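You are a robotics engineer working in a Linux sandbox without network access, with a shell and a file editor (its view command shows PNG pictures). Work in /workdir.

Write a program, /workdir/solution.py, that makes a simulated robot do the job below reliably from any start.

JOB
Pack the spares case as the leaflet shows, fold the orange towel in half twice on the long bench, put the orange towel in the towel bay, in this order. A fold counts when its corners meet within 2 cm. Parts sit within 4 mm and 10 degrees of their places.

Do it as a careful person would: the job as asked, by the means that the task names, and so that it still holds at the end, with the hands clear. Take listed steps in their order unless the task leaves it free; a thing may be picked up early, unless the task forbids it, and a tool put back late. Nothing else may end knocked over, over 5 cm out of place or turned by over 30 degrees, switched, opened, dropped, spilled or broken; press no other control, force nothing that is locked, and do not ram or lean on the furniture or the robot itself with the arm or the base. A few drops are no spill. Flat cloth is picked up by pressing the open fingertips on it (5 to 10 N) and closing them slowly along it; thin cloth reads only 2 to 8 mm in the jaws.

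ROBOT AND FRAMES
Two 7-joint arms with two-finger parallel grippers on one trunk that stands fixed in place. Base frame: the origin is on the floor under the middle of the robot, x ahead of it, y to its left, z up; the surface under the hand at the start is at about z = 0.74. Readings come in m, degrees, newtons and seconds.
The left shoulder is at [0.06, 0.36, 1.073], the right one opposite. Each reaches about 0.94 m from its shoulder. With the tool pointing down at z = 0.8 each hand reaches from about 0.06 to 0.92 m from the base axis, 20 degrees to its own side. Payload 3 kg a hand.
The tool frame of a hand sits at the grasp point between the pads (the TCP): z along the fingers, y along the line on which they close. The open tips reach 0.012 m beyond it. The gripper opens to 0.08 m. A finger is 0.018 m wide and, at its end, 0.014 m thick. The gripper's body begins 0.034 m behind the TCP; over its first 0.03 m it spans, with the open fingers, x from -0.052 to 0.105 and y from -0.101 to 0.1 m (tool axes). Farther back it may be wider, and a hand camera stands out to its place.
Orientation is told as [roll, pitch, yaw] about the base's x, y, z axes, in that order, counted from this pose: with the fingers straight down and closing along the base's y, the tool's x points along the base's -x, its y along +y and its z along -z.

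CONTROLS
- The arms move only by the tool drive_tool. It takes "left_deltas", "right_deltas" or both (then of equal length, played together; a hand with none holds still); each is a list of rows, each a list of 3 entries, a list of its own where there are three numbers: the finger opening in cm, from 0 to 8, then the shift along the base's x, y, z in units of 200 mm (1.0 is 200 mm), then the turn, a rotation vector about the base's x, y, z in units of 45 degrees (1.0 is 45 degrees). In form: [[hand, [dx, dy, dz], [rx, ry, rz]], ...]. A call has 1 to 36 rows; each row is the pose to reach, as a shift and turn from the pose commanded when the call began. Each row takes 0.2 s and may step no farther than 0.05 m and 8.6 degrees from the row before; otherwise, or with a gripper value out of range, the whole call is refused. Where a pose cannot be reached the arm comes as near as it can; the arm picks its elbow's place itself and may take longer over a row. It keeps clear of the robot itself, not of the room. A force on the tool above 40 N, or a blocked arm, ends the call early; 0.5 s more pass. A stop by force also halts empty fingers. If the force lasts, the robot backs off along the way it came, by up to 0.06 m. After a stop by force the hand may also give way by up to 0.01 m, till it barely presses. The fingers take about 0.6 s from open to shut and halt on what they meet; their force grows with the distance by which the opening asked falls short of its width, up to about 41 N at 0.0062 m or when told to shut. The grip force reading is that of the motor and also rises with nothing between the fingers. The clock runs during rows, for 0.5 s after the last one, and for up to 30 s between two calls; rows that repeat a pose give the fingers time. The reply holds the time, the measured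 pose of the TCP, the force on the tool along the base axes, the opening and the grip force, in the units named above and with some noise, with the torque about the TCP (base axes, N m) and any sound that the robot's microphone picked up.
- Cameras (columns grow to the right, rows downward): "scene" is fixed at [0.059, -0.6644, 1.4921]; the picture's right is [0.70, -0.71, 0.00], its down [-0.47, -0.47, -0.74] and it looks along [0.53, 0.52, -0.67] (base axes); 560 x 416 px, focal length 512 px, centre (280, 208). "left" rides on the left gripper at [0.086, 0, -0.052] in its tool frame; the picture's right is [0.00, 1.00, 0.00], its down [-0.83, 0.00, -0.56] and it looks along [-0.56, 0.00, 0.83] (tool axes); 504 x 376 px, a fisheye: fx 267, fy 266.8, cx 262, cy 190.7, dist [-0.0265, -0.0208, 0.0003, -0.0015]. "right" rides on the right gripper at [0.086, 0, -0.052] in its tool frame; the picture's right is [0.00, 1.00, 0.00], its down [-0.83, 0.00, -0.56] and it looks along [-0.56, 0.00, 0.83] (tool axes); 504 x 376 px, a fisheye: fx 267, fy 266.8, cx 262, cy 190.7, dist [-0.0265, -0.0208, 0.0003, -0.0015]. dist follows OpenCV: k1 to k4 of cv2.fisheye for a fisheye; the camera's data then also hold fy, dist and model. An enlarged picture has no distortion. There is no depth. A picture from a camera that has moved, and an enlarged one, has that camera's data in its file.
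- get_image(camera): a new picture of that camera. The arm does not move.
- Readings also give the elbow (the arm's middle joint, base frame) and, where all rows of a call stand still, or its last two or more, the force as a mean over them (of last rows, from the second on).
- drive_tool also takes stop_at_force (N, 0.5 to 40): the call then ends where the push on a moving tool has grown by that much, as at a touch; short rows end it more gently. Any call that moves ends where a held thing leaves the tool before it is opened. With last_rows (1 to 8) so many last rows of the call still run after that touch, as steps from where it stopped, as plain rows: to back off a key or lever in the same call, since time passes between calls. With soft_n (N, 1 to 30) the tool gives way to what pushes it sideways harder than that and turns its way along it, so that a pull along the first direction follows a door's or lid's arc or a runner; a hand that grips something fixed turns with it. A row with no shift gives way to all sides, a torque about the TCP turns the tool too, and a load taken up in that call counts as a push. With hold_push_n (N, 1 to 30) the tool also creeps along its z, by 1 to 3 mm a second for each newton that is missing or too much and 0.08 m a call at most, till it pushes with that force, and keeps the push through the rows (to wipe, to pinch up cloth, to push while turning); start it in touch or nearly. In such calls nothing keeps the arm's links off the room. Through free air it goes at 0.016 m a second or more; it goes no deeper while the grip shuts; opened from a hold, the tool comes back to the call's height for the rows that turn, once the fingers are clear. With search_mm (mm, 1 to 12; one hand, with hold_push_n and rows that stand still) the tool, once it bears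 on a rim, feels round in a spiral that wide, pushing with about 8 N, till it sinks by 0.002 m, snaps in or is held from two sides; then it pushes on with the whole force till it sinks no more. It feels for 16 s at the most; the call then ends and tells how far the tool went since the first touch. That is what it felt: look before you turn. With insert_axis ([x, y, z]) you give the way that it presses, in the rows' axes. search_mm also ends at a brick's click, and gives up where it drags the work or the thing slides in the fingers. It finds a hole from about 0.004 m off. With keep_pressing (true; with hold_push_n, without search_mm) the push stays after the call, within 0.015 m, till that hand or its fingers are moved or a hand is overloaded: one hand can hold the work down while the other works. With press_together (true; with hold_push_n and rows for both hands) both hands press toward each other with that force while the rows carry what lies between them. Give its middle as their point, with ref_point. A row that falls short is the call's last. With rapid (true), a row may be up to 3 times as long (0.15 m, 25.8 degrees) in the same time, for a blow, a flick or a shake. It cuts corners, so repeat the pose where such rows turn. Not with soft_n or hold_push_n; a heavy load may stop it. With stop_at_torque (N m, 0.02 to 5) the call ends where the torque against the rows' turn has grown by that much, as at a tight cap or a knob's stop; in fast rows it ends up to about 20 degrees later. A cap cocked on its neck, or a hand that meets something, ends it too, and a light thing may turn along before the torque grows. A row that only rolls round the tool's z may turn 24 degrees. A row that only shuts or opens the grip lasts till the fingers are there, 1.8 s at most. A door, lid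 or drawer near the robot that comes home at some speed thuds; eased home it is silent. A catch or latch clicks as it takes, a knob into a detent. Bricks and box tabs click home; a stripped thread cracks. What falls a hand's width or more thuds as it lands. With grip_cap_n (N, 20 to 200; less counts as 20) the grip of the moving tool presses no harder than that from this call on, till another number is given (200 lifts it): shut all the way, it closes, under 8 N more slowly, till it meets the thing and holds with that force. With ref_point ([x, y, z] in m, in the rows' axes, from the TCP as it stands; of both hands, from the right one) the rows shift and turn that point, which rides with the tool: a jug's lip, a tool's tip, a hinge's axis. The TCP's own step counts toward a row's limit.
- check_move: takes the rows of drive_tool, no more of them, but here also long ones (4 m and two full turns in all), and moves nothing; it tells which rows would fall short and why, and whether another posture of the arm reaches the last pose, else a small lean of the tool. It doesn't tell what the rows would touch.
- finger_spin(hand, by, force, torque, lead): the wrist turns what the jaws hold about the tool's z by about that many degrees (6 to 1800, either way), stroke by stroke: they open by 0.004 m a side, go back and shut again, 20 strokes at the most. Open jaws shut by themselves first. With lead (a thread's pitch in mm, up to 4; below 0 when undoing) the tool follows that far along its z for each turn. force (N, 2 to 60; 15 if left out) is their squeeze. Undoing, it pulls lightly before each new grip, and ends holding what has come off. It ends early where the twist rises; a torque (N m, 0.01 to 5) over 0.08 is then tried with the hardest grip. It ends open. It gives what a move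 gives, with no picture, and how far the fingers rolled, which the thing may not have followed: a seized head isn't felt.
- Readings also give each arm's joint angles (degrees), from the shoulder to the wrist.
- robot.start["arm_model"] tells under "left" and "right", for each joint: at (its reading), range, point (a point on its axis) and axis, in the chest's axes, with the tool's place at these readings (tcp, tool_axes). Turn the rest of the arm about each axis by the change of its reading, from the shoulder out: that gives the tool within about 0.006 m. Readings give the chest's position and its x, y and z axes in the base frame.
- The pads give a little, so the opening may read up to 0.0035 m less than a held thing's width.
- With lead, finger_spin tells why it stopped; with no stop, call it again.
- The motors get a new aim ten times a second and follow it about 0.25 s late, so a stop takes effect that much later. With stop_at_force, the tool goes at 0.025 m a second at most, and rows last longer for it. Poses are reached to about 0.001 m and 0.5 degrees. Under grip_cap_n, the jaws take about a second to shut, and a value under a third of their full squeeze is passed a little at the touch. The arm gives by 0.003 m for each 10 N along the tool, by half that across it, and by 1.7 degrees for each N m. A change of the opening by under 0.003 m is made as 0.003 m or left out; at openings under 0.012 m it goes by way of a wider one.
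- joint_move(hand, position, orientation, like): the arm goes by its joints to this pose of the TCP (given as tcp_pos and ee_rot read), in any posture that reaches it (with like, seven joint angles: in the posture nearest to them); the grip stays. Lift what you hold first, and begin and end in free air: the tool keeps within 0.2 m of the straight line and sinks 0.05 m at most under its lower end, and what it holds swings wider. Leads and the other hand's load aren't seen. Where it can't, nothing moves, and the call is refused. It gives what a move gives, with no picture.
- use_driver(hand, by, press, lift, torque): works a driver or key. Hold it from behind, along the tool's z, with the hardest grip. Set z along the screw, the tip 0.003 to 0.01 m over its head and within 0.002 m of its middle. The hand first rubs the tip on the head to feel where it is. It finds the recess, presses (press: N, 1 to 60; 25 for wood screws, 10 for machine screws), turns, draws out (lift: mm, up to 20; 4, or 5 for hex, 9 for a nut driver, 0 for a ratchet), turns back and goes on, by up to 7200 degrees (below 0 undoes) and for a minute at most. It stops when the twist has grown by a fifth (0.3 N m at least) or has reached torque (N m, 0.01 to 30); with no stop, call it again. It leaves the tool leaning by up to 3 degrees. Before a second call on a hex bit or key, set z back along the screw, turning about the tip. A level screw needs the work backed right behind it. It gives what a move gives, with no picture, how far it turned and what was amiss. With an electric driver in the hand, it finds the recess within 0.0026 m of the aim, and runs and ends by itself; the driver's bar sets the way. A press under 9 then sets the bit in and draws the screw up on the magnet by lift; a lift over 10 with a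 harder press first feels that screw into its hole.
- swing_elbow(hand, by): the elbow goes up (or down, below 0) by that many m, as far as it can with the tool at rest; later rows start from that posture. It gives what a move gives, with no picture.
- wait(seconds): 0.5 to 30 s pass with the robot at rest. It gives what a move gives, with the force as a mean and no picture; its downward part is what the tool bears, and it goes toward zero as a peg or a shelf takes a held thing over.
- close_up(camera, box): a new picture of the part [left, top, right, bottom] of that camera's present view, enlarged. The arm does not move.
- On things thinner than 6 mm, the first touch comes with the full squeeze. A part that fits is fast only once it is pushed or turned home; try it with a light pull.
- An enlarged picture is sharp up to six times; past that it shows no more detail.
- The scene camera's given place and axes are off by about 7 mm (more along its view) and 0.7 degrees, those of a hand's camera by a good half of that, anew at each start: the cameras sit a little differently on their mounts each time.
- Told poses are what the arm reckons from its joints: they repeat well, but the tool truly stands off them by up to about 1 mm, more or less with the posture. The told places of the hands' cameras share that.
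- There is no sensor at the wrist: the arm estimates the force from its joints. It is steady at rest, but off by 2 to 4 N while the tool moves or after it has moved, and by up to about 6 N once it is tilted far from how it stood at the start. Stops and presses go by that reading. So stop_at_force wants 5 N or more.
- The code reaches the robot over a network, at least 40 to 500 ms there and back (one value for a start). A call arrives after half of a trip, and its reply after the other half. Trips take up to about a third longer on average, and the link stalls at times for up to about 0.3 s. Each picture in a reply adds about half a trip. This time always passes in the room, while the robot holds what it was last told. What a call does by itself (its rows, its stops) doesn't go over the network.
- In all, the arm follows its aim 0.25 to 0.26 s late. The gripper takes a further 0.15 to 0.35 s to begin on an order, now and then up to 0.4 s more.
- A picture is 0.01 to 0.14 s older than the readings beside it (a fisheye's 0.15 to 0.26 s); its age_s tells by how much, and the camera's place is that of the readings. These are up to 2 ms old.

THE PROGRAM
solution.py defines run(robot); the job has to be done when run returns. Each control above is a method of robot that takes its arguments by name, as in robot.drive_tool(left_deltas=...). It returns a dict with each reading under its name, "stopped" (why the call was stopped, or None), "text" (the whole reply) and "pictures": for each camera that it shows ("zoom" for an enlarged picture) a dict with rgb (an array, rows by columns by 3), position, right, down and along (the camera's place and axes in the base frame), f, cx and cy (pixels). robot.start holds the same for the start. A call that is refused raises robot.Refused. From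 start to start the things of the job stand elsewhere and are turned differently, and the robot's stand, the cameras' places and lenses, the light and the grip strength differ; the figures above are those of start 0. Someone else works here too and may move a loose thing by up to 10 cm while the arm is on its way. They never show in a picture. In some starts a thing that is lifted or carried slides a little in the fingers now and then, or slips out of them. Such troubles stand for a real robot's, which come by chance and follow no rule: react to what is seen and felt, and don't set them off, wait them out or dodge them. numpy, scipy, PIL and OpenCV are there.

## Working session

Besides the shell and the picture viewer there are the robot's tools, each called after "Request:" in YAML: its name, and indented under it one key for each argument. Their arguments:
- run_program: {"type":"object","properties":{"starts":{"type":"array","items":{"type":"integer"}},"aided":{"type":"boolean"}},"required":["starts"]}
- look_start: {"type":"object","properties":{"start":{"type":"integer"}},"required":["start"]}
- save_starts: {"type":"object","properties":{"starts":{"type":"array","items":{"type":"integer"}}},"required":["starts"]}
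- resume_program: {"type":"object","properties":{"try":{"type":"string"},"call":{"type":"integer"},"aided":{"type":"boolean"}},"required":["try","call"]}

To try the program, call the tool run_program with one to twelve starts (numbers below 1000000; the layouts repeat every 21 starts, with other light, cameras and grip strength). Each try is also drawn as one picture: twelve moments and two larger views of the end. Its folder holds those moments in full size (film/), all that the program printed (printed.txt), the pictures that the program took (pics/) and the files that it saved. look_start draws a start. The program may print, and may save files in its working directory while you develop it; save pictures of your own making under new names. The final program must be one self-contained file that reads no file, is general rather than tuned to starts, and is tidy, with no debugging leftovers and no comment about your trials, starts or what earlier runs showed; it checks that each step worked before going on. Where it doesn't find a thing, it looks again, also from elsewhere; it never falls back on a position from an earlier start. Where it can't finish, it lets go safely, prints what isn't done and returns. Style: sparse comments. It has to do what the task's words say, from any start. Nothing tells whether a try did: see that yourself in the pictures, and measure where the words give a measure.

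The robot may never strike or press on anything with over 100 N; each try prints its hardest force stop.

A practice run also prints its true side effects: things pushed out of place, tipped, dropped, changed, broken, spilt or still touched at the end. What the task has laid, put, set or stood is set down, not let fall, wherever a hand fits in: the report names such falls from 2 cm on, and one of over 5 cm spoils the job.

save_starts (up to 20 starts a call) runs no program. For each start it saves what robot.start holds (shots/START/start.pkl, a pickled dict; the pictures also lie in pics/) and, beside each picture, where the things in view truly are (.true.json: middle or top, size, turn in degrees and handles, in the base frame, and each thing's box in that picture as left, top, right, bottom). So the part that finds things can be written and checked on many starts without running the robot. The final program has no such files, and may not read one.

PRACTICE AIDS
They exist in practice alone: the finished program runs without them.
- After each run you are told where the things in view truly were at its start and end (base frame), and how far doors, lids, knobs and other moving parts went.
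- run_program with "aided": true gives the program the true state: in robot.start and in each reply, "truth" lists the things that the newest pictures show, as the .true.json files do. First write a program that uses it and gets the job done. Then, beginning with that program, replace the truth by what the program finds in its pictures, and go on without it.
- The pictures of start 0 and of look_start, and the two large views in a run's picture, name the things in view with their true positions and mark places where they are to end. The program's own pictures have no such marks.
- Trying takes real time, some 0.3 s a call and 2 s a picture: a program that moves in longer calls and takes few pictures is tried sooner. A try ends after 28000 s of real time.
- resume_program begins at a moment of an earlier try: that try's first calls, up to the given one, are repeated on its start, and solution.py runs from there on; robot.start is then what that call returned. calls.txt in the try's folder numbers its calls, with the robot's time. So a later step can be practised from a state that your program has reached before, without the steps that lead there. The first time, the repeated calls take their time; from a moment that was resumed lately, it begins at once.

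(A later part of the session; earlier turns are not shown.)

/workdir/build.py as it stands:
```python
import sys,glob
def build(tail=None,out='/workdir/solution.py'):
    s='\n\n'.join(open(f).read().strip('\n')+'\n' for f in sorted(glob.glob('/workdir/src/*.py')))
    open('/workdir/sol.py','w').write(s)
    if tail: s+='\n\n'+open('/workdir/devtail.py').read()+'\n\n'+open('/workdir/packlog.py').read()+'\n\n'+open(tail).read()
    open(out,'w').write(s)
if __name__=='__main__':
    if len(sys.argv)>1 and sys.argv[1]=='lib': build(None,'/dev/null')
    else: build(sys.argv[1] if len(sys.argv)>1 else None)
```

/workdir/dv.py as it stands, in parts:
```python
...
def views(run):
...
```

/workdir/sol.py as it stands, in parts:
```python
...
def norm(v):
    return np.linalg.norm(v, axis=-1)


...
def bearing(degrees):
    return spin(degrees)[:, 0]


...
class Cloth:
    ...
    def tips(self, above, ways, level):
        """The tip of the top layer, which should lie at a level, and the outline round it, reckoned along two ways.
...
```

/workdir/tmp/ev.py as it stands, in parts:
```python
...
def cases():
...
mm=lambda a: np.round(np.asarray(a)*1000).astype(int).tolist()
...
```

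```bash
cd /workdir && cat src/60_cloth.py && cat src/90_job.py
```

```text
# ---------------------------------------------------------------- seeing the towel

EDGE, LAYER, INSET = 0.275, 0.006, 0.02


def sides(corners):
    return norm(corners - np.roll(corners, 1, axis=0))


def onto(outline, point, way):
    """A point moved along a way onto an outline."""
    return point + (outline[norm(outline - point).argmin()] - point) @ way * way


class Corner:
    """A tip of the towel's outline: the directions and lengths of its two edges, and how like a real corner it is."""

    def __init__(self, point, ways, lengths=(0, 0), score=1):
        self.point, self.lengths, self.score = at(point, BENCH), lengths, score
        self.ways = ways if np.cross(*ways)[2] > 0 else ways[::-1]

    def hold(self, k):
        """A spot to pinch, and the way of the edge along which the ridge is to run; it won't rise across the weave."""
        return self.point + INSET * self.ways[k] + 0.031 * self.ways[1 - k], self.ways[k]


class Cloth:
    """The towel from above: its outline, and its height over the bench from the parallax of its weave."""
    CELL, HALF, PITCH = 0.00125, 0.27, 0.002

    def __init__(self, views, middle, level):
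        self.views = views
        steps = np.arange(-self.HALF, self.HALF, self.CELL)
        self.origin = middle[:2] - self.HALF
        self.xy = np.dstack(np.meshgrid(middle[0] + steps, middle[1] + steps))
        woods, weaves = [], []
        for view in views:
            pixels = view.project(self.plane(level))
            self.cast = wood_tone(view.sample(view.tone(), pixels)[view.sees(pixels)])
            wood = norm((view.tone() - self.cast)[..., :2]) < 0.1
            plain = ndimage.binary_erosion(self.orange(view), iterations=3) | ndimage.binary_erosion(wood, iterations=5)
            grey = np.log(np.float32(view.rgb).mean(-1) + 5)
            weaves.append(np.tanh((blur(grey, 0.7) - blur(grey, 2.2)) / 0.015) * (plain & ~view.hidden))
            woods.append(wood)
        self.align([weave * self.orange(view) for weave, view in zip(weaves, views)], level)
        self.mask, self.outline = self.silhouette(views, level)
        seen = self.seen(views, level)
        self.whole = not (ndimage.binary_dilation(self.mask, iterations=3) & ~ndimage.binary_erosion(seen.any(0))).any()
        self.centre = at(self.xy[self.mask].mean(0), BENCH)
        bench = (seen & (self.laid(views, woods, level) > 0.5)).all(0)
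        self.height = self.relief(weaves, ndimage.binary_erosion(bench, iterations=16))
        self.corners = self.find_corners()

    def orange(self, view):
        if "orange" not in view.maps:
            tone = view.tone() - self.cast
            view.maps["orange"] = (tone[..., 0] > 0.15) & (tone[..., 1] < 0.05) & (tone[..., 1] > -0.75)
        return view.maps["orange"]

    def plane(self, height):
        return np.dstack([self.xy, np.full(self.xy.shape[:2], BENCH + height)])

    def laid(self, views, images, level):
        """An image for each view, laid on a plane."""
        plane = self.plane(level)
        return np.array([view.sample(np.float32(image), view.project(plane)) for view, image in zip(views, images)])

    def seen(self, views, level):
        return np.array([view.sees(view.project(self.plane(level))) for view in views])

    def silhouette(self, views, level):
        """The towel's mask and outline, if its edge lies at this level."""
        seen = self.seen(views, level)
        mask = np.uint8((seen * self.laid(views, map(self.orange, views), level)).sum(0) > 0.6 * seen.sum(0))
        mask = cv2.morphologyEx(mask, cv2.MORPH_OPEN, np.ones((3, 3)))
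        contour = max(cv2.findContours(mask, cv2.RETR_EXTERNAL, cv2.CHAIN_APPROX_NONE)[0], key=cv2.contourArea, default=None)
        if contour is None or cv2.contourArea(contour) * self.CELL ** 2 < 0.002:
            raise Trouble("the towel is not in sight")
        return cv2.drawContours(0 * mask, [contour], 0, 1, -1) > 0, self.trace(self.origin + contour[:, 0] * self.CELL)

    def align(self, weaves, level):
        """Shift the cameras a little, so that the weave moves only along the lines between them."""
        views, layers = self.views, self.laid(self.views, weaves, level)
        rows, errors = np.zeros((3, 3, 3)), []
        for row, (i, j) in zip(rows, itertools.combinations(range(3), 2)):
            match = cv2.matchTemplate(layers[i], layers[j][16:-16, 16:-16], cv2.TM_CCORR)
            match = cv2.resize(match, None, fx=5, fy=5, interpolation=cv2.INTER_CUBIC)
            shift = at((np.array(cv2.minMaxLoc(match)[3]) - 82) / 5 * self.CELL, 0)
            row[j] = unit(np.cross(UP, views[j].eye - views[i].eye))
            row[i] = -row[j]
            errors.append(shift @ row[j])
        if np.abs(errors).max() < 0.007:
            for view, shift in zip(views, np.linalg.lstsq(rows.reshape(3, 9), errors)[0].reshape(3, 3)):
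                view.eye = view.eye + shift

    def trace(self, points):
        """Evenly spaced points, anticlockwise."""
        if cv2.contourArea(np.float32(points), True) < 0:
            points = points[::-1]
        points = ndimage.gaussian_filter1d(points, 1.2, axis=0, mode="wrap")
        run = np.r_[0, np.cumsum(norm(np.diff(points, axis=0)))]
        even = np.arange(0, run[-1], self.PITCH)
        return np.c_[np.interp(even, run, points[:, 0]), np.interp(even, run, points[:, 1]), np.full(len(even), BENCH)]

    def relief(self, weaves, wood):
        levels = np.arange(-0.008, 0.052, 0.0015)
        match = []
        for level in levels:
            layers = self.laid(self.views, weaves, level)
            power = sum(layer ** 2 for layer in layers)
            agreement = blur(sum(layers) ** 2 - power, 3.2) / (blur(power, 3.2) + 0.05)
            match.append(agreement + 0.7 * blur(agreement, 8))
        match = np.array(match)
        fine = np.arange(levels[0], 0.008, 0.0002)
        on_wood = ndimage.map_coordinates(match[:, wood].sum(1), [(fine - levels[0]) / 0.0015])
        return ndimage.median_filter(levels[match.argmax(0)], 5) - fine[on_wood.argmax()]

    def read(self, grid, points):
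        cells = np.rint((np.asarray(points)[..., :2] - self.origin) / self.CELL).astype(int).clip(0, len(grid) - 1)
        return grid[cells[..., 1], cells[..., 0]]

    def find_corners(self):
        line = self.outline
        ahead, behind = (unit(np.roll(line, -k, axis=0) - line) for k in (11, -11))
        tip = np.where(np.cross(ahead, behind)[:, 2] > 0, angle(ahead, behind), 180)
        corners = []
        for i in np.nonzero((tip < 128) & (tip == ndimage.minimum_filter1d(tip, 17, mode="wrap")))[0]:
            edges = [line[(i + sign * np.arange(140)) % len(line)] for sign in (1, -1)]
            ways = [unit(side[13:20].mean(0) - side[3:8].mean(0)) for side in edges]
            point = line[i] - 0.001 * unit(ways[0] + ways[1])
            lengths, rough = [], 0
            for side, way in zip(edges, ways):
                along = unit(side[8:] - side[:-8])
                bent = angle(along[2:], unit(side[10:] - point)) > 28
                lengths.append(norm(side[(bent.argmax() if bent.any() else 130) + 6] - point))
                rough += np.abs((side[2:20] - point) @ np.cross(UP, way)).mean()
            patch = [point + a * ways[0] + b * ways[1] for a in (0.01, 0.02, 0.03) for b in (0.01, 0.02, 0.03)]
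            thick = max(np.median(self.read(self.height, patch)) - 0.007, 0)
            score = np.exp(-((angle(*ways) - 90) / 20) ** 2 - (rough / 0.006) ** 2) / (1 + (thick / 0.005) ** 2)
            corners.append(Corner(point, ways, lengths, score))
        return corners

    def quad(self):
        """Corners of the four straight sides that fit the outline, and how far the outline strays from them."""
        line = self.outline[:, :2]
        box = cv2.boxPoints(cv2.minAreaRect(np.float32(line))).astype(float)
        lines = []
        for a, b in zip(box, np.roll(box, -1, axis=0)):
            along = unit(b - a)
            run, off = (line - a) @ along / norm(b - a), np.abs((line - a) @ [-along[1], along[0]])
            near = line[(run > 0.1) & (run < 0.9) & (off < 0.03)]
            if len(near) < 10:
                return np.c_[box, np.full(4, BENCH)], 1.0
            vx, vy, x, y = cv2.fitLine(np.float32(near), cv2.DIST_L1, 0, 1e-4, 1e-3).ravel()
            lines.append([-vy, vx, vx * y - vy * x])
        lines = np.array(lines, float)
        corners = np.array([np.linalg.lstsq(lines[[i - 1, i], :2], lines[[i - 1, i], 2])[0] for i in range(4)])
        stray = max(norm(line - corners[:, None]).min(1).max(), np.abs(line @ lines[:, :2].T - lines[:, 2]).min(1).max())
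        return np.c_[corners, np.full(4, BENCH)], stray

    def oblong(self, short, long):
        """Whether the outline is a fair rectangle of about this size."""
        corners, stray = self.quad()
        lengths = np.sort(sides(corners))
        return stray < 0.02 and np.abs(lengths - [short, short, long, long]).max() < 0.028

    def square(self):
        """The four tips of the towel if it lies flat, else None."""
        corners, stray = self.quad()
        if stray < 0.014 and len(self.corners) > 3:
            tips = np.array([corner.point for corner in self.corners])
            tips = tips[norm(tips - corners[:, None]).argmin(1)]
            if norm(tips - corners).max() < 0.018 and sides(tips).min() > 0.925 * EDGE:
                return tips
        return None

    def tips(self, above, ways, level):
        """The tip of the top layer, which should lie at a level, and the outline round it, reckoned along two ways.

        They are those of the corner that the ways point to, of which there is a view from straight above.
        """
        rim = self.silhouette([above], level)[1] @ ways.T - 0.001
        rim = rim[norm(rim - rim[rim.sum(1).argmax()]) < 0.032]
        patch, height = np.array(list(itertools.product((0.006, 0.011, 0.016), repeat=2))), level
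        for _ in range(2):
            top = rim.max(0)
            for k in (0, 1, 0):
                top[k] = rim[:, k].max()
                top[k] -= self.top_edge(above, at(top @ ways, BENCH + height), -ways[k], -ways[1 - k]) + 0.001
            height = np.median(self.read(self.height, (top - patch) @ ways)) - LAYER / 2
            height = np.clip(height, level - LAYER, level + 0.025)
        # Where too few layers lie, the top one ends farther in.
        return top - 0.04 * (np.median(self.read(self.height, (top - patch - 0.01) @ ways)) < 0.85 * level), rim

    def top_edge(self, above, origin, inward, along):
        """How far inward from a point the edge of the top layer lies: the first sharp line met on the way out."""
        depths, slants = np.arange(0.052, -0.016, -0.0005), np.linspace(-0.35, 0.35, 15)
        run = np.linspace(0.006, 0.034, 40)
        points = origin + (depths[:, None] + slants[:, None, None] * run)[..., None] * inward + run[:, None] * along
        power = 0
        for view in (*self.views, above):
            tone = view.sample(view.tone(), view.project(points)).mean(2)
            fine, broad = (ndimage.gaussian_filter1d(tone, width, axis=1, order=1) for width in (1.2, 3))
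            power += ndimage.maximum_filter1d(((fine - broad) ** 2).sum(-1), 3, axis=1)
        strength = np.sqrt(power.max(0))
        peaks = (strength == ndimage.maximum_filter1d(strength, 11)) & (strength > 4 * np.percentile(strength, 35))
        return max(depths[peaks & (depths < 0.043) & (depths > -0.005)], default=-0.001)
# ---------------------------------------------------------------- the job

def clear_hands(rig):
    """Set down whatever a hand still holds, and take both hands away."""
    for hand in SIDE:
        if rig.asked[hand] == 0:
            p, R = rig.pose(hand)
            if rig.opening(hand) > 0.002:
                rig.move(hand, (at(p, BENCH + 0.025), R), stop_at_force=8)
            rig.set_grip([hand], [min(rig.opening(hand) + 0.03, 0.08)] * 3)
    rig.park(*SIDE)


def fold_and_stow(rig, site, packer):
    towel = Towel(rig, site)
    for attempt in range(12):
        try:
            folded = towel.fold_twice(0.017 + 0.0003 * attempt)
            if folded:
                packer.survey_case()
                if towel.put_away(*folded, 0.02):
                    site.towel = np.zeros((0, 3))
                    return True
        except FAULTS as trouble:
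            print(f"Starting on the towel again: {trouble}.")
            clear_hands(rig)
            towel.place = look_round(rig, lambda mosaic: find_towel(mosaic, site.bench)).mean(0)
    return False


def run(robot):
    rig, parts, stowed = Rig(robot), SHAPES, False
    try:
        calibrate(rig)
        site = look_round(rig, find_site)
        packer = Packer(rig, site)
        packer.survey()
        parts = packer.pack_all()
        stowed = fold_and_stow(rig, site, packer)
        if not parts:
            packer.inspect()
            parts = packer.pack_all() if packer.unpacked() else []
    except (*FAULTS, robot.Refused) as trouble:
        print(f"Stopped: {trouble}.")
    try:
        clear_hands(rig)
    except (*FAULTS, robot.Refused) as trouble:
        print(f"The hands may not be clear: {trouble}.")
    undone = [f"packing the {shape.name}" for shape in parts] + ["folding and stowing the towel"] * (not stowed)
    print("Not done: " + ", ".join(undone) + "." if undone else "Done.")
```

```bash
cd /workdir && sed -n 262,305p src/70_towel.py && cat tmp/ev.py && ls tmp/ds | head -50 && cat exp_full.py && cat exp_t30.py && cat packlog.py
```

```text
                spot = end + 0.03 * np.cross(UP, along) * (1 - 2 * k)
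                holds = [corner.hold(k), (spot, -along)][::1 - 2 * k]
                plans.append((corner.score * length / EDGE, holds, 0))
        plans = [(promise * 0.5 ** sum(self.misses(spot) for spot, _ in holds), holds, span)
                 for promise, holds, span in plans]
        return [plan[1:] for plan in sorted(plans, key=lambda plan: -plan[0]) if plan[0] > 0.12]

    def misses(self, spot):
        return (sum(norm((spot - other)[:2]) < 0.025 for other in self.missed)
                + 3 * sum(norm((spot - other)[:2]) < 0.012 for other in self.barred))

    def spread_by_edge(self, cloth):
        """Hang the towel from two spots on an edge and draw it out; whether there were such spots."""
        for holds, span in self.edge_holds(cloth):
            plan = self.pinch_poses(holds, 0.04)
            if plan:
                (poses, swap), spots = plan, [spot for spot, _ in holds]
                if self.pinch(poses, 0.04, max(cloth.read(cloth.height, spots).max(), 0) + 0.002):
                    self.lay(-swap, max(span, norm(spots[0] - spots[1])))
                return True
        return False

    def spread_by_tip(self, cloth):
        """Hang the towel from one point and draw it out, which bares the corner farthest from there."""
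        holds = [(corner.score, *corner.hold(k)) for corner in cloth.corners if corner.score > 0.1 for k in (0, 1)]
        for point in cloth.outline[::15]:
            inward = unit(cloth.centre - point)
            holds.append((0, point + 0.036 * inward, spin(45 * len(self.missed)) @ inward))
        options = []
        for (score, spot, way), hand in itertools.product(holds, SIDE):
            pose, cost = self.pinch_pose(hand, spot, heading(way) + np.array([0, 180]), 0.042)
            worth = score + 3 * norm(spot - cloth.centre) - max(cost, 0.5) - 5 * (cost > 0.9) - 0.5 * self.misses(spot)
            options.append((worth, hand, pose))
        worth, hand, pose = max(options, key=lambda option: option[0])
        if worth < -3:
            raise Trouble("the towel lies out of reach")
        if self.pinch({hand: pose}, 0.042, max(cloth.read(cloth.height, pose[0]), 0) + 0.012):
            self.trail(hand)

    def draw_out(self, cloth, corners=None):
        """One step toward a flat towel; by the corners of its top layer, if these are known."""
        cloth.corners = corners or cloth.corners
        if not self.spread_by_edge(cloth):
            self.spread_by_tip(cloth)
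import sys; sys.path.insert(0,'/workdir')
from dv import *
from sol import *
import os
def cases():
    for f in sorted(glob.glob('/workdir/tmp/ds/*.pkl')):
        kind,c,C,mid=pickle.load(open(f,'rb')); name=os.path.basename(f)[:-4].replace('start','')
        q=c.quad()[0]; e=unit(q[1]-q[0])+unit(q[2]-q[3]); e=unit(e); ax=np.array([e,np.cross(UP,e)])
        if kind=='strip':
            D=norm(C[:,None]-C)+np.eye(4); i,j=np.unravel_index(D.argmin(),D.shape); groups=[[i,j],[k for k in range(4) if k not in (i,j)]]
        else: groups=[[0,1,2,3]]
        for g in groups:
            P=C[g]; ways=ax*np.sign(ax@(P.mean(0)-c.centre))[:,None]; P=P[np.argsort(P[:,2])]
            lv=1.5*LAYER if kind=='strip' else 3.5*LAYER+(.005 if P[0,2]>.7465 else 0)
            yield name,kind,c,ways,P,lv
mm=lambda a: np.round(np.asarray(a)*1000).astype(int).tolist()
if __name__=='__main__':
    E=[]
    for name,kind,c,ways,P,lv in cases():
        top,rim=c.tips(c.views[2],ways,lv); outer=rim.max(0); T=P@ways.T; e=top-T[-1]; eo=outer-T.max(0); E.append(np.r_[e,eo])
        if np.abs(e).max()>.0045 or np.abs(eo).max()>.0045: print(name,kind,'top err',mm(e),'outer err',mm(eo),'true rel top',mm(T[:-1]-T[-1]),'z',mm(P[:,2]-BENCH))
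    E=np.array(E)*1000; ok=np.abs(E)<4.5; print(len(E),ok.mean(0),[(round(E[ok[:,k],k].mean(),1),round(E[ok[:,k],k].std(),1)) for k in range(4)])
058_start1_325.pkl
058_start1_335.pkl
058_start1_350.pkl
058_start1_365.pkl
058_start1_385.pkl
058_start8_519.pkl
058_start8_534.pkl
058_start8_550.pkl
059_start10_113.pkl
059_start10_129.pkl
059_start10_144.pkl
059_start10_159.pkl
059_start10_179.pkl
059_start10_97.pkl
072_start9_28.pkl
072_start9_44.pkl
072_start9_58.pkl
080_start9_11.pkl
080_start9_25.pkl
081_start9_11.pkl
081_start9_25.pkl
082_start4_675.pkl
082_start4_687.pkl
085_start14_300.pkl
085_start14_367.pkl
085_start14_415.pkl
085_start14_427.pkl
085_start15_442.pkl
085_start15_457.pkl
085_start15_538.pkl
086_start9_105.pkl
086_start9_119.pkl
086_start9_90.pkl
093_start0_645.pkl
093_start20_435.pkl
093_start20_447.pkl
093_start20_467.pkl
099_start13_312.pkl
099_start13_397.pkl
099_start19_274.pkl
099_start19_289.pkl
099_start19_580.pkl
099_start9_431.pkl
099_start9_465.pkl
099_start9_568.pkl
099_start9_582.pkl
_run=run
LIMIT=1500
_get=Spy.__getattr__
def _limited(s,name):
    if s.__dict__.get('time',0)>LIMIT: raise SystemExit('dev limit')
    return _get(s,name)
Spy.__getattr__=_limited
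def run(robot):
    robot=spy(robot)
    try: _run(robot)
    finally: verdict(); log('END towel',_tc(),'t',robot.time,'real',time.time()-T0)
LIMIT=750
_get=Spy.__getattr__
def _limited(s,name):
    if s.__dict__.get('time',0)>LIMIT: raise SystemExit('dev limit')
    return _get(s,name)
Spy.__getattr__=_limited
def run(robot):
    robot=spy(robot)
    try:
        rig=Rig(robot); calibrate(rig); site=look_round(rig,find_site); packer=Packer(rig,site); packer.survey()
        log('stowed',fold_and_stow(rig,site,packer))
    finally: log('END towel',_tc(),'t',robot.time,'real',time.time()-T0)
import re
def _tr(shape):
    t=[t for n,t in SPY[0].T.items() if n.endswith(shape.name)]
    return t[0] if t else None
def _d(part):
    if not part: return None
    t=_tr(part.shape); s='%s c%s tilt %.1f'%(part.shape.name,np.round(part.centre,4),part.tilt())
    if hasattr(part,'rest'): s+=' sc %.2f con %.2f m %.2f odds %.2f'%(part.score,part.contour,part.match,part.rest.odds)
    s+=' sup %.2f'%part.support
    if t: s+=' | err %s ttilt %s'%(np.round((part.centre-t['centre'])*1000,1),t['tilt'])
    return s
def _wrap(owner,name,after,before=None):
    f=getattr(owner,name) if owner else globals()[name]
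    def g(*a,**k):
        if before: before(*a,**k)
        try: r=f(*a,**k)
        except Trouble as e:
            log('TROUBLE in',name,':',e); raise
        except Exception as e:
            import traceback; log('EXCEPTION in',name,traceback.format_exc()[-600:]); raise
        if after: after(r,*a,**k)
        return r
    setattr(owner,name,g) if owner else globals().__setitem__(name,g)
PARTS=open('parts.pkl','wb')
def _keep(kind,part,views):
    if part: pickle.dump((kind,part.shape.name,part.centre,part.axes,[v.n for v in views]),PARTS); PARTS.flush()
_wrap(None,'settle',lambda r,p,rest,views,reaches: (log('  confirm',_d(r)),_keep('confirm',r,views)) if len(reaches)==4 else None)
_wrap(None,'find_part',lambda r,sh,site,views,*a: (log('  find',sh.name,_d(r)),_keep('find',r,views)))
_wrap(None,'fit_held',lambda r,p,v,k: log('  held None') if not r else (log('  held',_d(r),'shift(tool)',np.round((r.centre-p.centre)@v.tool[1]*1000,1),'swing %.1f'%angle(r.axis,p.axis),'con %.2f'%contour(r,[v])[0]),_keep('held',r,[v])))
def _slab(r,slab,*a,**k):
    t=SPY[0].T.get('yellow spares case')
    if slab.half[0]==CASE_HALF[0]: log('  case sup %.2f'%r[1],'shift',np.round((r[0].world(FOAM_MIDDLE)-slab.world(FOAM_MIDDLE))[:2]*1000,1),'%.2f'%(r[0].yaw-slab.yaw),t and np.round((r[0].centre-t['centre'])[:2]*1000,1))
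_wrap(None,'snap_slab',_slab)
def _mv(m,site,terrain,part,*a):
    if not m: return log('PLAN none',_d(part))
    log('PLAN t=%.0f'%SPY[0].time,part.shape.name,m.hand,'cost %.2f'%m.cost,'hold',np.round(m.hold.p[0]*1000+[0,0,part.shape.height*500]),'pitch %.0f'%(angle(m.hold.R[0][:,2],-UP)*np.sign(m.hold.R[0][2,0])),'w %.1f'%(m.hold.width[0]*1000),'case' if m.goals.in_case else 'bench',np.round(m.pose[0],3),np.round(m.goal[0],3))
_wrap(None,'plan_move',_mv)
_wrap(Packer,'lower',lambda r,s,h,*a,**k: (r or s.rig.now['stopped']) and log('  lower left %.1f'%(r*1000),s.rig.now[h+'_wrist_force'],(s.rig.now['stopped'] or '')[:70]))
_wrap(Packer,'pick',lambda r,s,p,t,m: log('  picked' if r else '  not picked','%.1f'%(s.rig.opening(m.hand)*1000)))
_wrap(Packer,'place',lambda r,s,*a: log('  placed',_d(r)))
_wrap(Packer,'search',None,lambda s,sh: log('SEARCH',sh.name))
_wrap(Packer,'pack',lambda r,s,sh: log('PACKED' if sh in s.packed else 'FAILED',sh.name,'t=%.0f'%SPY[0].time))
_wrap(Packer,'feel_in',lambda r,s,h,pose: log('  FEEL left %.1f'%(r*1000),np.round((s.rig.pose(h)[0]-pose[0])*1000,1),s.rig.now[h+'_wrist_force'],s.rig.now['stopped'],[l for l in s.rig.now['text'].split('\n') if not re.match(r'(left|right|time|chest)[_ ]',l)]))
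_wrap(Packer,'inspect',lambda r,s: (log('INSPECTED',[x.name for x in s.unpacked()],'t=%.0f'%SPY[0].time),verdict()),lambda s: log('INSPECT'))
_wrap(None,'orient',lambda r,p,v: r is not p and log('  FLIPPED',p.shape.name))
def _tc():
    t=SPY[0].T.get('orange towel')
    if not t: return ''
    C=np.array(t['own_corners']); D=np.sort(norm(C[:,None,:2]-C[:,:2])[np.triu_indices(4,1)])*1000
    return 'TRUE d %s z %s'%(np.round(D).astype(int),np.round((C[:,2]-BENCH)*1000).astype(int))
def _lk(c,s,layers=1):
    q,stray=c.quad(); log('LOOK',layers,'t=%.0f'%SPY[0].time,np.round(c.centre[:2],3),'sides',np.round(norm(q-np.roll(q,1,0))*1000).astype(int),'stray %.0f'%(stray*1000),_tc())
_wrap(Towel,'look',_lk)
for _n in ('spread_by_edge','spread_by_tip','in_bay','put_away'): _wrap(Towel,_n,lambda r,*a,_n=_n: log(' ',_n,r))
_wrap(Towel,'lay_end',lambda r,s,sense,span,w,l,*a: log('  lay to',np.round(r[0]-(l/2-.028)*bearing(r[1]-90*sense),3)[:2],round(r[1]),'sense',sense,'span %.2f'%span))
_wrap(Towel,'find_home',lambda r,s: log('HOME',r))
_wrap(Towel,'plan_folds',lambda r,s,c,o: sys._getframe(2).f_code.co_name=='spread' and log('  plan cost %.2f'%r[0],'way',round(heading(r[1][1].mean(0)-c.mean(0))),'end',round(heading(r[1][1][0]-r[1][1][1]))))
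IDX=[None]
def _C(): return np.array(SPY[0].T['orange towel']['own_corners']) if 'orange towel' in SPY[0].T else None
def _uv(s,d): return np.round(np.asarray(d)@s.ways.T*1000).astype(int).tolist()
def _spr(r,s):
    C=_C()
    if C is not None:
        lo=r[1]; a,a2=norm(C-lo[:,None]).argmin(1); rest=[k for k in range(4) if k not in (a,a2)]; b,b2=sorted(rest,key=lambda k: norm(C[k]-C[a])); IDX[0]=[a,b,b2,a2],C
        log('  FLAT sil-true',np.round((lo-C[[a,a2]])[:,:2]*1000).astype(int).tolist())
_wrap(Towel,'spread',_spr)
def _mm(a): return np.round(np.asarray(a)*1000).astype(int).tolist()
def _st(r,s,c,lo):
    t=''
    if IDX[0] and _C() is not None: k,C0=IDX[0]; T=_C()[k]@s.ways.T; t='TRUE %s A moved %s err %s'%(_mm([T[1]-T[0],T[2]-T[3]]),_mm(T[[0,3]]-C0[k][[0,3]]@s.ways.T),_mm(r-T))
    AIM[0]=s.folded(r); log('  STRIP est',_mm([r[1]-r[0],r[2]-r[3]]),'gap %.1f'%(s.gap(AIM[0])*1000),t)
_wrap(Towel,'strip_tips',_st)
AIM=[None]
def _tt(r,s,c,tips,fixed,level):
    t=''
    if IDX[0] and _C() is not None: T=_C()[IDX[0][0]]@s.ways.T; t="TRUE %s gap %.1f"%(_mm(T[1:]-T[0]),s.gap(T,0)*1000)+(" A'-aim %s A moved %s"%(_mm(T[3]-tips[3]),_mm(T[0]-tips[0])) if fixed else '')
    log('  STACK est',_mm(r[1:]-r[0]),'gap %.1f %.1f'%(s.gap(r,0)*1000,s.gap(r)*1000),t)
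_wrap(Towel,'stack_tips',_tt)
_wrap(Towel,'lift',lambda r,s,poses,*a: log('  lift',r,[(h[0],np.round(poses[h][0][:2],3).tolist(),s.rig.opening(h)) for h in poses]))
_wrap(Towel,'fold_twice',lambda r,s,*a: log('FOLDED' if r else 'FOLD FAILED','t=%.0f'%SPY[0].time))
def verdict():
    T=SPY[0].T; t=T.get('yellow spares case')
    if not t: return
    c=Slab(t['centre'],t['yaw'],CASE_HALF); out=[]
    for sh in SHAPES:
        p=_tr(sh)
        if p: out.append('%s %.1f/%d'%(sh.name.split()[0][:4]+sh.name.split()[-1][:2],norm(c.local(np.array(p['centre']))-at(sh.pocket,FLOOR+sh.height/2))*1000,p['tilt']))
    log('END',*out)
_unw=Rig.unwind
def _unw2(s,h,p,R):
    q=s.now[h+'_joint angles']; t=SPY[0].time; r=_unw(s,h,p,R); log('  unwind',h,r,np.round(q).astype(int),'->',np.round(s.now[h+'_joint angles']).astype(int),'%.1fs'%(SPY[0].time-t)); return r
Rig.unwind=_unw2
_drv=Rig.drive
def _drv2(s,rows,**o):
    r=_drv(s,rows,**o)
    if r=='out of reach': log('  SHORT',sys._getframe(2).f_code.co_name,re.findall(r'(\w+) hand out of reach.*?\((row.*?degrees)',s.now['text']))
    return r
Rig.drive=_drv2
```

```bash
cd /workdir && cat src/00_core.py
```

```text
"""Pack the spares case, fold the orange towel twice and lay it in the towel bay."""
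import copy
import itertools
from typing import NamedTuple

import cv2
import numpy as np
from scipy import ndimage
from scipy.optimize import least_squares, minimize
from scipy.spatial.transform import Rotation

BENCH = 0.74
UP = np.array([0.0, 0.0, 1.0])
DOWNWARD = np.diag([-1.0, 1.0, -1.0])
SIDE = {"left": 1, "right": -1}
OTHER = {"left": "right", "right": "left"}
SHOULDER = {hand: np.array([0.06, 0.36 * side, 1.073]) for hand, side in SIDE.items()}
LENS, SIGHT = np.array([0.086, 0.0, -0.052]), np.array([-0.56, 0.0, 0.83])
TIP = 0.012
SAFE, TALLEST = 0.9, 0.825
ORIGIN = np.zeros(3), np.eye(3)
PLAY = 0.0045


class Trouble(Exception):
    """A step did not come off."""


# A picture that shows nothing of use can also end in an error of the arithmetic.
FAULTS = Trouble, ValueError, IndexError, ArithmeticError, cv2.error


# ---------------------------------------------------------------- geometry

def unit(v):
    v = np.asarray(v, float)
    return v / (np.linalg.norm(v, axis=-1, keepdims=True) + 1e-12)


def norm(v):
    return np.linalg.norm(v, axis=-1)


def wrap(degrees):
    return (degrees + 180.0) % 360.0 - 180.0


def turn(vector):
    return Rotation.from_rotvec(np.reshape(vector, (-1, 3))).as_matrix().reshape(*np.shape(vector), 3)


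def spin(degrees):
    c, s = np.cos(np.radians(degrees)), np.sin(np.radians(degrees))
    return np.array([[c, -s, 0], [s, c, 0], [0, 0, 1.0]])


def lean(degrees):
    c, s = np.cos(np.radians(degrees)), np.sin(np.radians(degrees))
    return np.array([[c, 0, s], [0, 1.0, 0], [-s, 0, c]])


def tool(yaw, pitch=0.0):
    """Tool axes; a positive pitch raises the camera's side."""
    return spin(yaw) @ lean(pitch) @ DOWNWARD


def heading(v):
    return np.degrees(np.arctan2(v[1], v[0]))


def bearing(degrees):
    return spin(degrees)[:, 0]


def at(xy, z):
    return np.array([xy[0], xy[1], z], float)


def angle(a, b):
    return np.degrees(np.arccos(np.clip(np.sum(unit(a) * unit(b), -1), -1, 1)))


def swing(a, b):
    """The rotation vector of the shortest turn from direction a to b."""
    axis = np.cross(a, b)
    if norm(axis) < 1e-9:
        axis = np.cross(a, [0.6, 0.8, 0.0])
    return unit(axis) * np.radians(angle(a, b))


def turn_between(Ra, Rb):
    return Rotation.from_matrix(Rb @ Ra.T).as_rotvec()


def yaw_and_tilt(R):
    tilt = swing(-UP, R[:, 2])
    return heading(-(turn(-tilt) @ R)[:, 0]), tilt


# ---------------------------------------------------------------- pictures

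class View:
    """A picture with the place of its camera."""

    def __init__(self, data, mount=np.zeros(6)):
        self.data = data
        self.rgb = np.ascontiguousarray(data["rgb"])
        self.shape = self.rgb.shape[:2]
        self.focal = np.array([data["f"], data.get("fy", data["f"])], float)
        self.centre = np.array([data["cx"], data["cy"]], float) - 0.5
        self.dist = data["dist"] if data.get("model") == "fisheye" else None
        u, _, vt = np.linalg.svd(np.array([data["right"], data["down"], data["along"]], float).T)
        self.told = np.array(data["position"], float), u @ vt
        self.hidden = np.zeros(self.shape, bool)
        self.maps = {}
        self.remount(mount)

    def remount(self, mount):
        position, axes = self.told
        self.eye = position + axes @ mount[:3]
        self.axes = axes @ turn(mount[3:])

    def project(self, points):
        c = (np.asarray(points) - self.eye) @ self.axes
        if self.dist is None:
            return self.centre + self.focal * c[..., :2] / np.maximum(c[..., 2:], 1e-3)
        r = np.hypot(c[..., 0], c[..., 1]) + 1e-12
        t = np.minimum(np.arctan2(r, c[..., 2]), 1.4)
        bent = t * (1 + sum(k * t ** (2 * i + 2) for i, k in enumerate(self.dist)))
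        return self.centre + self.focal * c[..., :2] * (bent / r)[..., None]

    def on_plane(self, z):
        """For an enlarged picture: the points at a height that its pixels show."""
        u, v = np.meshgrid(np.arange(self.shape[1]), np.arange(self.shape[0]))
        rays = np.dstack([(np.dstack([u, v]) - self.centre) / self.focal, np.ones(self.shape)]) @ self.axes.T
        return self.eye + rays * (z - self.eye[2]) / np.minimum(rays[..., 2:], -0.05)

    def inside(self, pixels, border=0):
        return ((pixels >= border) & (pixels <= np.array(self.shape[::-1]) - 1 - border)).all(-1)

    def sample(self, image, pixels):
        if not pixels.size:
            return np.zeros(pixels.shape[:-1] + image.shape[2:], image.dtype)
        got = cv2.remap(image, np.float32(pixels).reshape(-1, pixels.shape[-2], 2), None, cv2.INTER_LINEAR)
        return got.reshape(pixels.shape[:-1] + image.shape[2:])

    def colour(self):
        if "colour" not in self.maps:
            self.maps["colour"] = cv2.GaussianBlur(np.float32(self.rgb), (0, 0), 0.8) / 255
        return self.maps["colour"]

    def tone(self):
        """Log ratios of red and of blue to green, and log brightness."""
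        if "tone" not in self.maps:
            r, g, b = cv2.split(np.log(self.colour() + 0.02))
            self.maps["tone"] = cv2.merge([r - g, b - g, (r + g + b) / 3])
        return self.maps["tone"]

    def cover(self, *hulls):
        """The pixels within the convex hulls of sets of points."""
        mask = np.zeros(self.shape, np.uint8)
        for points in hulls:
            if ((points - self.eye) @ self.axes[:, 2]).min() > 0.005:
                cv2.fillConvexPoly(mask, cv2.convexHull(np.int32(self.project(points).clip(-9e3, 9e3))), 1)
        return mask > 0

    def sees(self, pixels, border=2):
        return self.inside(pixels, border) & (self.sample(self.hidden.view(np.uint8), pixels) == 0)


# ---------------------------------------------------------------- the arms

def box_corners(low, high):
    return np.array(list(itertools.product(*zip(low, high))))


def hand_boxes(opening):
    """The gripper as boxes (low corner, high corner) in the tool frame; the four of the fingers come first."""
    g = opening / 2
    return np.array([
        [[-0.009, g, -0.012], [0.009, g + 0.0155, TIP]],
        [[-0.009, -g - 0.0155, -0.012], [0.009, -g, TIP]],
        [[-0.011, g + 0.004, -0.036], [0.011, g + 0.027, -0.010]],
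        [[-0.011, -g - 0.027, -0.036], [0.011, -g - 0.004, -0.010]],
        [[-0.021, -0.103, -0.070], [0.021, 0.103, -0.034]],
        [[-0.032, -0.105, -0.130], [0.032, 0.105, -0.065]],
        [[-0.052, -0.018, -0.086], [-0.020, 0.018, -0.044]],
        [[0.076, -0.016, -0.087], [0.101, 0.016, -0.054]],
        [[0.076, -0.016, -0.087], [0.113, 0.016, -0.068]],
        [[0.020, -0.008, -0.102], [0.085, 0.008, -0.070]],
        [[-0.050, -0.050, -0.290], [0.050, 0.050, -0.110]],
        [[-0.066, -0.090, -0.160], [0.066, 0.090, -0.115]],
    ])


def hand_gaps(p, R, opening, points):
    """For stacks of poses: how far each box of the hand is from the nearest of some points."""
    points = points[norm(points - p.mean(0)) < 0.32 + norm(p - p.mean(0)).max()]
    boxes = hand_boxes(opening)
    if not len(points):
        return np.ones((len(p), len(boxes)))
    local = np.float32((points - p[:, None]) @ R)
    gaps = []
    for low, high in np.float32(boxes):
        x, y, z = (np.maximum(low[k] - local[..., k], local[..., k] - high[k]) for k in range(3))
        outside = np.sqrt(np.maximum(x, 0) ** 2 + np.maximum(y, 0) ** 2 + np.maximum(z, 0) ** 2)
        gaps.append((outside + np.minimum(np.maximum(np.maximum(x, y), z), 0)).min(1))
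    return np.array(gaps).T


def hide_hand(view):
    p, R = view.tool
    g = view.opening / 2
    pad = box_corners([-0.0095, g - 0.0007, -0.007], [0.0095, g + 0.0157, TIP])
    link = np.r_[box_corners([-0.01, g + 0.007, -0.007], [0.01, g + 0.017, -0.005]),
                 box_corners([-0.012, g + 0.017, -0.026], [0.012, g + 0.028, -0.021])]
    root = box_corners([-0.012, g + 0.011, -0.04], [0.012, g + 0.028, -0.021])
    body = [box_corners([-0.025, y, -0.06], [0.024, y + 0.03, -0.033]) for y in np.arange(-0.105, 0.1, 0.03)]
    pieces = [piece * [1, side, 1] for piece in (pad, link, root) for side in (1, -1)] + body
    view.hidden = view.cover(*[piece @ R.T + p for piece in pieces])


def posture(hand, p, R):
    """Wrist, elbow and joints 5 to 7 of an arm with its elbow up, for stacks of tool poses."""
    shoulder = SHOULDER[hand]
    upper, fore = 0.3266, 0.3928
    z = R[..., 2]
    flange = p - 0.207 * z
    out = unit((flange - shoulder) * [1, 1, 0])
    offset = unit(np.cross(z, np.cross(out, UP)))
    for _ in range(8):
        wrist = flange - 0.088 * offset
        span = norm(wrist - shoulder)
        line = unit(wrist - shoulder)
        across = unit(np.cross(UP, line))
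        over = np.cross(line, across)
        s = np.clip(span, 0.1, upper + fore - 1e-3)
        a = np.arccos((upper ** 2 + s ** 2 - fore ** 2) / (2 * upper * s))[..., None]
        b = np.arccos((fore ** 2 + s ** 2 - upper ** 2) / (2 * fore * s))[..., None] + 0.2116
        forearm = np.cos(b) * line - np.sin(b) * over
        offset = unit(offset + unit(forearm - np.sum(forearm * z, -1, keepdims=True) * z))
    elbow = shoulder + upper * (np.cos(a) * line + np.sin(a) * over)
    hinge = np.cross(offset, z)
    q7 = np.degrees(np.arctan2(np.sum(offset * R[..., 1], -1), -np.sum(offset * R[..., 0], -1)))
    return wrist, elbow, span, angle(hinge, across), angle(forearm, z), wrap(SIDE[hand] * -q7 + 45) - 45


def strain(hand, p, R, nearest=0.3):
    """How awkward tool poses are for an arm: 0 is easy, 1 and more is out of reach."""
    wrist, _, span, q5, q6, q7 = posture(hand, p, R)
    return np.max([(span - 0.62) / 0.09, 1 + (nearest - span) / 0.1, (q5 - 45) / 70, (29 - q6) / 32, (q6 - 115) / 40,
                   (np.abs(q7 + 45) - 115) / 42, 6 - norm(wrist - SHOULDER[OTHER[hand]]) / 0.05, 0 * span], axis=0)


def arms_apart(left, right):
    """The room between the forearms and wrists of the two arms, for stacks of their tool poses."""
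    t = np.linspace(0, 1, 7)[:, None]
    links = []
    for hand, (p, R) in zip(SIDE, (left, right)):
        wrist, elbow, tip, z = (v[..., None, :] for v in (*posture(hand, p, R)[:2], p, R[..., 2]))
        links.append(np.concatenate([elbow + t * (wrist - elbow), tip - (0.14 + 0.12 * t) * z], -2))
    return norm(links[0][..., None, :] - links[1][..., None, :, :]).min((-1, -2)) - 0.11


def leaning(hand, p, R, degrees):
    """Tool axes with the fingers leaning away from the shoulder, which stretches the reach."""
    axis = np.cross(unit((p - SHOULDER[hand]) * [1, 1, 0]), UP)
    return turn(np.radians(degrees) * axis) @ R


def eased(hand, p, R, limit=0.7):
    """The tool's axes, leaning no more than the reach calls for."""
    leans = np.array(sorted(range(-24, 40, 3), key=abs))
    options = leaning(hand, p, R, leans[:, None])
    load = strain(hand, np.tile(p, (len(options), 1)), options)
    return options[np.argmin(np.maximum(load, limit) + 0.003 * np.abs(leans))]


def viewpoint(hand, eye, target, yaw):
    """The easiest tool pose, turned little from a yaw, with the camera at an eye and facing a target; and its cost."""
    yaws = np.arange(0, 360, 15)
    R = np.array([turn(swing(tool(y) @ SIGHT, target - eye)) @ tool(y) for y in yaws])
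    p = eye - R @ LENS
    cost = np.maximum(strain(hand, p, R), 0.5) + 0.001 * np.abs(wrap(yaws - yaw)) + 0.004 * angle(R[..., 2], -UP)
    return (p[cost.argmin()], R[cost.argmin()]), cost.min()


def route(hand, start, end, t):
    """Poses at the fractions t of the way between two, turning so that the wrist stays within its range."""
    (yaw0, tilt0), (yaw1, tilt1) = yaw_and_tilt(start[1]), yaw_and_tilt(end[1])
    middle0, middle1 = (heading(p - SHOULDER[hand]) - 45 * SIDE[hand] for p in (start[0], end[0]))
    wound0, wound1 = SIDE[hand] * (posture(hand, *map(np.array, zip(start, end)))[-1] + 45)
    sweep = (wound1 + wrap(yaw1 - middle1 - wound1)) - (wound0 + wrap(yaw0 - middle0 - wound0)) + wrap(middle1 - middle0)
    if abs(sweep) > 335 and norm((end[0] - start[0])[:2]) < 0.1:
        sweep = wrap(sweep)
    t = np.asarray(t)[:, None]
    R = turn(tilt0 + t * (tilt1 - tilt0)) @ turn(np.radians(yaw0 + t * sweep) * UP) @ DOWNWARD
    return start[0] + t * (end[0] - start[0]), R


def rows_needed(hand, start, end):
    _, R = route(hand, start, end, np.linspace(0, 1, 13))
    turning = np.degrees(norm(Rotation.from_matrix(R[1:] @ R[:-1].transpose(0, 2, 1)).as_rotvec())).max() * 12
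    return max(norm(end[0] - start[0]) / 0.048, turning / 8.2)


class Rig:
    """The robot's controls in terms of poses in the base frame."""

    def __init__(self, robot):
        self.robot = robot
        self.now = robot.start
        self.asked = {hand: 0.08 for hand in SIDE}
        self.mount = {hand: np.zeros(6) for hand in SIDE}
        self.lens = {}
        for hand in SIDE:
            data = robot.start["pictures"][hand]
            p, R = self.pose(hand)
            local = {key: R.T @ data[key] for key in ("right", "down", "along")}
            self.lens[hand] = View({**data, **local, "position": R.T @ (data["position"] - p)})

    def pose(self, hand):
        R = Rotation.from_euler("xyz", self.now[hand + "_ee_rot"], degrees=True).as_matrix() @ DOWNWARD
        return np.array(self.now[hand + "_tcp_pos"], float), R

    def opening(self, hand):
        return self.now[hand + "_opening"]

    def wait(self, seconds):
        self.now = self.robot.wait(seconds=seconds)

    def drive(self, rows, **options):
        """Play rows of (position, axes, opening) for one or both hands; returns why they were stopped, if they were."""
        count = len(next(iter(rows.values())))
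        for first in range(0, count, 36):
            deltas = {}
            for hand, poses in rows.items():
                p0, R0 = poses[first - 1][:2] if first else self.pose(hand)
                deltas[hand + "_deltas"] = [
                    [float(np.clip(g * 100, 0, 8)), ((p - p0) / 0.2).tolist(),
                     (np.degrees(turn_between(R0, R)) / 45).tolist()] for p, R, g in poses[first:first + 36]]
                self.asked[hand] = poses[first:first + 36][-1][2]
            try:
                self.now = self.robot.drive_tool(**deltas, **options)
            except self.robot.Refused as refusal:
                raise Trouble(f"a move was refused ({refusal})") from None
            if self.now["stopped"] or "out of reach" in self.now["text"]:
                return self.now["stopped"] or "out of reach"
        return None

    def move_both(self, stops, grip=None, pace=1.0, rest=0, **options):
        """Move hands through as many stops each, in step."""
        rows = {hand: [] for hand in stops}
        paths = [[self.pose(hand), *stops[hand]] for hand in stops]
        for legs in zip(*[list(zip(path, path[1:])) for path in paths]):
            count = int(max(rows_needed(hand, *leg) for hand, leg in zip(stops, legs)) / pace) + 1
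            for hand, leg in zip(stops, legs):
                g = self.asked[hand] if grip is None else grip
                rows[hand] += [(p, R, g) for p, R in zip(*route(hand, *leg, np.arange(1, count + 1) / count))]
        return self.drive({hand: poses + poses[-1:] * rest for hand, poses in rows.items()}, **options)

    def move(self, hand, *stops, **options):
        return self.move_both({hand: stops}, **options)

    def go(self, stops, **options):
        """Like move_both, for free air: a move that is cut short is an error."""
        stopped = self.move_both(stops, **options)
        if stopped:
            raise Trouble(f"a move was cut short ({stopped})")

    def over(self, hand, height=SAFE):
        p, R = self.pose(hand)
        return at(p, max(p[2], height)), R

    def park(self, *hands):
        """Take empty hands up and out to their sides, with the elbows up."""
        homes = {hand: (np.array([0.4, 0.63 * SIDE[hand], 1.05]), tool(0)) for hand in hands}
        away = [hand for hand in hands if self.miss(hand, *homes[hand]) > 0.02]
        if away and self.move_both({hand: [self.over(hand), homes[hand]] for hand in away}):
            for hand in away:
                self.move(hand, self.over(hand))
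                self.move(hand, homes[hand])
        for hand in away:
            bent = np.abs(self.now[hand + "_joint angles"])[[2, 4]].max() > 65
            if (bent or self.miss(hand, *homes[hand]) > 0.02) and not self.unwind(hand, *homes[hand]):
                raise Trouble(f"the {hand} arm cannot be parked")

    def unwind(self, hand, p, R):
        """Go by the joints to a pose, with the elbow up and a little outward; whether the arm could."""
        wrist, *_, q7 = posture(hand, p, R)
        like = [-SIDE[hand] * heading(wrist - SHOULDER[hand]) - 24, 30, 22, 115, -20, 40, q7 + 14]
        angles = Rotation.from_matrix(R @ DOWNWARD).as_euler("xyz", degrees=True)
        try:
            self.now = self.robot.joint_move(hand=hand, position=p.tolist(), orientation=angles.tolist(),
                                             like=[float(q) for q in like])
        except self.robot.Refused:
            return False
        return True

    def untwist(self, hand):
        """Put an empty arm right if its wrist has got wound the other way round."""
        if abs(self.now[hand + "_joint angles"][6] - posture(hand, *self.pose(hand))[-1]) > 100:
            self.move(hand, self.over(hand))
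            p = self.pose(hand)[0] + 0.03 * UP
            self.unwind(hand, p, tool(heading(p - SHOULDER[hand])))

    def gather(self, poses, grip):
        """Bring both hands near some poses, a little to their own sides, with the elbows out of each other's way."""
        spots = {hand: at(p, SAFE + 0.02) + [0, 0.07 * SIDE[hand], 0] for hand, (p, _) in poses.items()}
        wide = {hand: (p, eased(hand, p, poses[hand][1])) for hand, p in spots.items()}
        self.move_both({hand: [self.over(hand), wide[hand]] for hand in SIDE}, grip)
        for hand in SIDE:
            if not 3 < self.now[hand + "_joint angles"][2] < 70 or self.miss(hand, *wide[hand]) > 0.02:
                self.unwind(hand, *wide[hand])

    def set_grip(self, hands, openings, **options):
        return self.drive({hand: [(*self.pose(hand), g) for g in openings] for hand in hands}, **options)

    def miss(self, hand, p, R):
        """How far the hand is from a pose, in m, with a degree counted as a millimetre."""
        p0, R0 = self.pose(hand)
        return max(norm(p - p0), np.degrees(norm(turn_between(R0, R))) / 1000)

    def face(self, hand, eye, target, yaw=None):
        """Bring an empty hand's camera to an eye, or as near as the arm reaches."""
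        self.untwist(hand)
        pose, _ = viewpoint(hand, eye, target, yaw_and_tilt(self.pose(hand)[1])[0] if yaw is None else yaw)
        stopped = self.move(hand, self.over(hand), pose, grip=0.08, rest=2)
        if stopped == "out of reach":
            self.wait(0.5)
        elif stopped:
            raise Trouble(f"a move was cut short ({stopped})")

    def look(self, hand, centre=None, radius=None):
        """A picture from a hand's camera: the whole of it, or enlarged about a point."""
        p, R = self.pose(hand)
        if centre is None:
            data = self.robot.get_image(camera=hand)["pictures"][hand]
        else:
            lens = self.lens[hand]
            local = R.T @ (centre - p)
            half = int(np.clip(lens.focal[0] * np.arctan(radius / norm(local - lens.eye)), 42, 150))
            u, v = np.clip(lens.project(local), half, np.array(lens.shape[::-1]) - half).astype(int).tolist()
            data = self.robot.close_up(camera=hand, box=[u - half, v - half, u + half, v + half])["pictures"]["zoom"]
        view = View(data, self.mount[hand])
        view.hand, view.tool, view.opening = hand, (p, R), self.opening(hand)
        hide_hand(view)
        return view
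```

```bash
cd /workdir && python3 build.py lib >/dev/null; cat > tmp/ev2.py <<'E'
import sys; sys.path.insert(0,'/workdir'); sys.path.insert(0,'/workdir/tmp')
from ev import *
dia=lambda P: norm(P[:,None]-P).max()*1000
for name,kind,c,ways,P,lv in cases():
    if kind=='strip': continue
    top,rim=c.tips(c.views[2],ways,lv); T=P@ways.T
    D=np.array([bearing(a)[:2] for a in (20,45,70)])
    shown=rim[(rim@D.T).argmax(0)]
    print(name,'true',mm(T[:-1]-T[-1]),'gap %.1f'%dia(T),'| top',mm(top-T[-1]),'shown',mm(shown-T[-1]),'dia %.1f'%dia(np.r_[[top],shown]))
E
python3 tmp/ev2.py
```

```text
058_1_350 true [[-3, -2], [-4, 1], [-2, 14]] gap 16.6 | top [-2, -3] shown [[-5, 11], [-5, 11], [-7, 12]] dia 15.4
058_1_365 true [[-2, -14], [0, 5], [-6, -7]] gap 19.0 | top [-1, -1] shown [[-2, -4], [-3, -2], [-6, 1]] dia 6.0
058_1_385 true [[-14, -9], [-2, 6], [-6, -7]] gap 19.2 | top [0, -3] shown [[-1, -5], [-2, -4], [-9, 2]] dia 10.7
058_8_534 true [[-16, 39], [11, 29], [8, 34]] gap 42.6 | top [0, 0] shown [[6, 31], [5, 33], [5, 33]] dia 33.4
058_8_550 true [[-18, 2], [1, 23], [8, -6]] gap 29.8 | top [-2, -5] shown [[8, 4], [-3, 18], [-5, 19]] dia 24.1
059_10_113 true [[4, 20], [3, 25], [1, 21]] gap 25.1 | top [0, -5] shown [[-1, 18], [-1, 18], [-2, 19]] dia 24.3
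059_10_129 true [[-5, -20], [-8, 20], [-5, -16]] gap 39.8 | top [-1, -3] shown [[-2, -4], [-13, 11], [-15, 13]] dia 21.4
059_10_144 true [[-7, -23], [-7, 19], [-9, -22]] gap 42.4 | top [-4, -1] shown [[-2, -4], [-14, 10], [-16, 11]] dia 20.7
059_10_159 true [[-9, -28], [-7, 18], [-12, -24]] gap 46.8 | top [-2, -1] shown [[-2, -5], [-15, 9], [-16, 10]] dia 20.5
059_10_179 true [[-17, -18], [-4, 18], [-14, -21]] gap 40.4 | top [-1, 0] shown [[-1, -4], [-8, 12], [-10, 13]] dia 18.3
072_9_44 true [[3, 0], [7, 11], [7, 14]] gap 15.2 | top [0, -1] shown [[3, 11], [3, 11], [3, 11]] dia 12.9
072_9_58 true [[8, 13], [1, -30], [6, 18]] gap 48.4 | top [0, 1] shown [[3, 13], [3, 13], [2, 14]] dia 13.8
080_9_11 true [[3, 0], [7, 11], [7, 14]] gap 15.2 | top [4, 1] shown [[4, 10], [3, 11], [3, 11]] dia 10.7
080_9_25 true [[7, -5], [13, 7], [16, 8]] gap 18.0 | top [1, 0] shown [[14, 3], [13, 5], [12, 6]] dia 13.1
081_9_11 true [[3, 0], [7, 11], [7, 14]] gap 15.2 | top [4, 1] shown [[4, 10], [3, 11], [3, 11]] dia 10.7
081_9_25 true [[2, -2], [13, 8], [17, 7]] gap 18.1 | top [0, 0] shown [[14, 1], [13, 3], [11, 4]] dia 14.4
085_14_427 true [[-6, 15], [-3, -5], [16, 3]] gap 25.1 | top [0, 2] shown [[12, 1], [12, 1], [11, 2]] dia 12.6
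085_15_457 true [[-4, 8], [0, 12], [1, 9]] gap 12.0 | top [0, 0] shown [[0, 5], [-2, 8], [-4, 9]] dia 9.4
086_9_105 true [[9, -5], [11, 5], [13, -1]] gap 13.0 | top [0, 1] shown [[9, -6], [8, -5], [3, 1]] dia 11.7
086_9_119 true [[-5, -5], [12, 2], [15, -5]] gap 20.6 | top [1, -1] shown [[12, -13], [6, -5], [-3, -1]] dia 19.0
093_20_447 true [[8, 18], [12, 10], [6, 17]] gap 19.2 | top [1, 1] shown [[8, 5], [2, 15], [2, 15]] dia 13.6
093_20_467 true [[3, 43], [6, 28], [12, 13]] gap 43.3 | top [-36, -2] shown [[10, 8], [-2, 37], [-4, 38]] dia 51.5
099_19_289 true [[11, -40], [5, -28], [1, 12]] gap 52.4 | top [-1, 7] shown [[-2, 4], [-2, 4], [-4, 5]] dia 3.5
099_9_582 true [[16, -7], [7, 12], [24, -6]] gap 24.3 | top [-2, 4] shown [[20, -9], [20, -9], [0, 5]] dia 25.2
```

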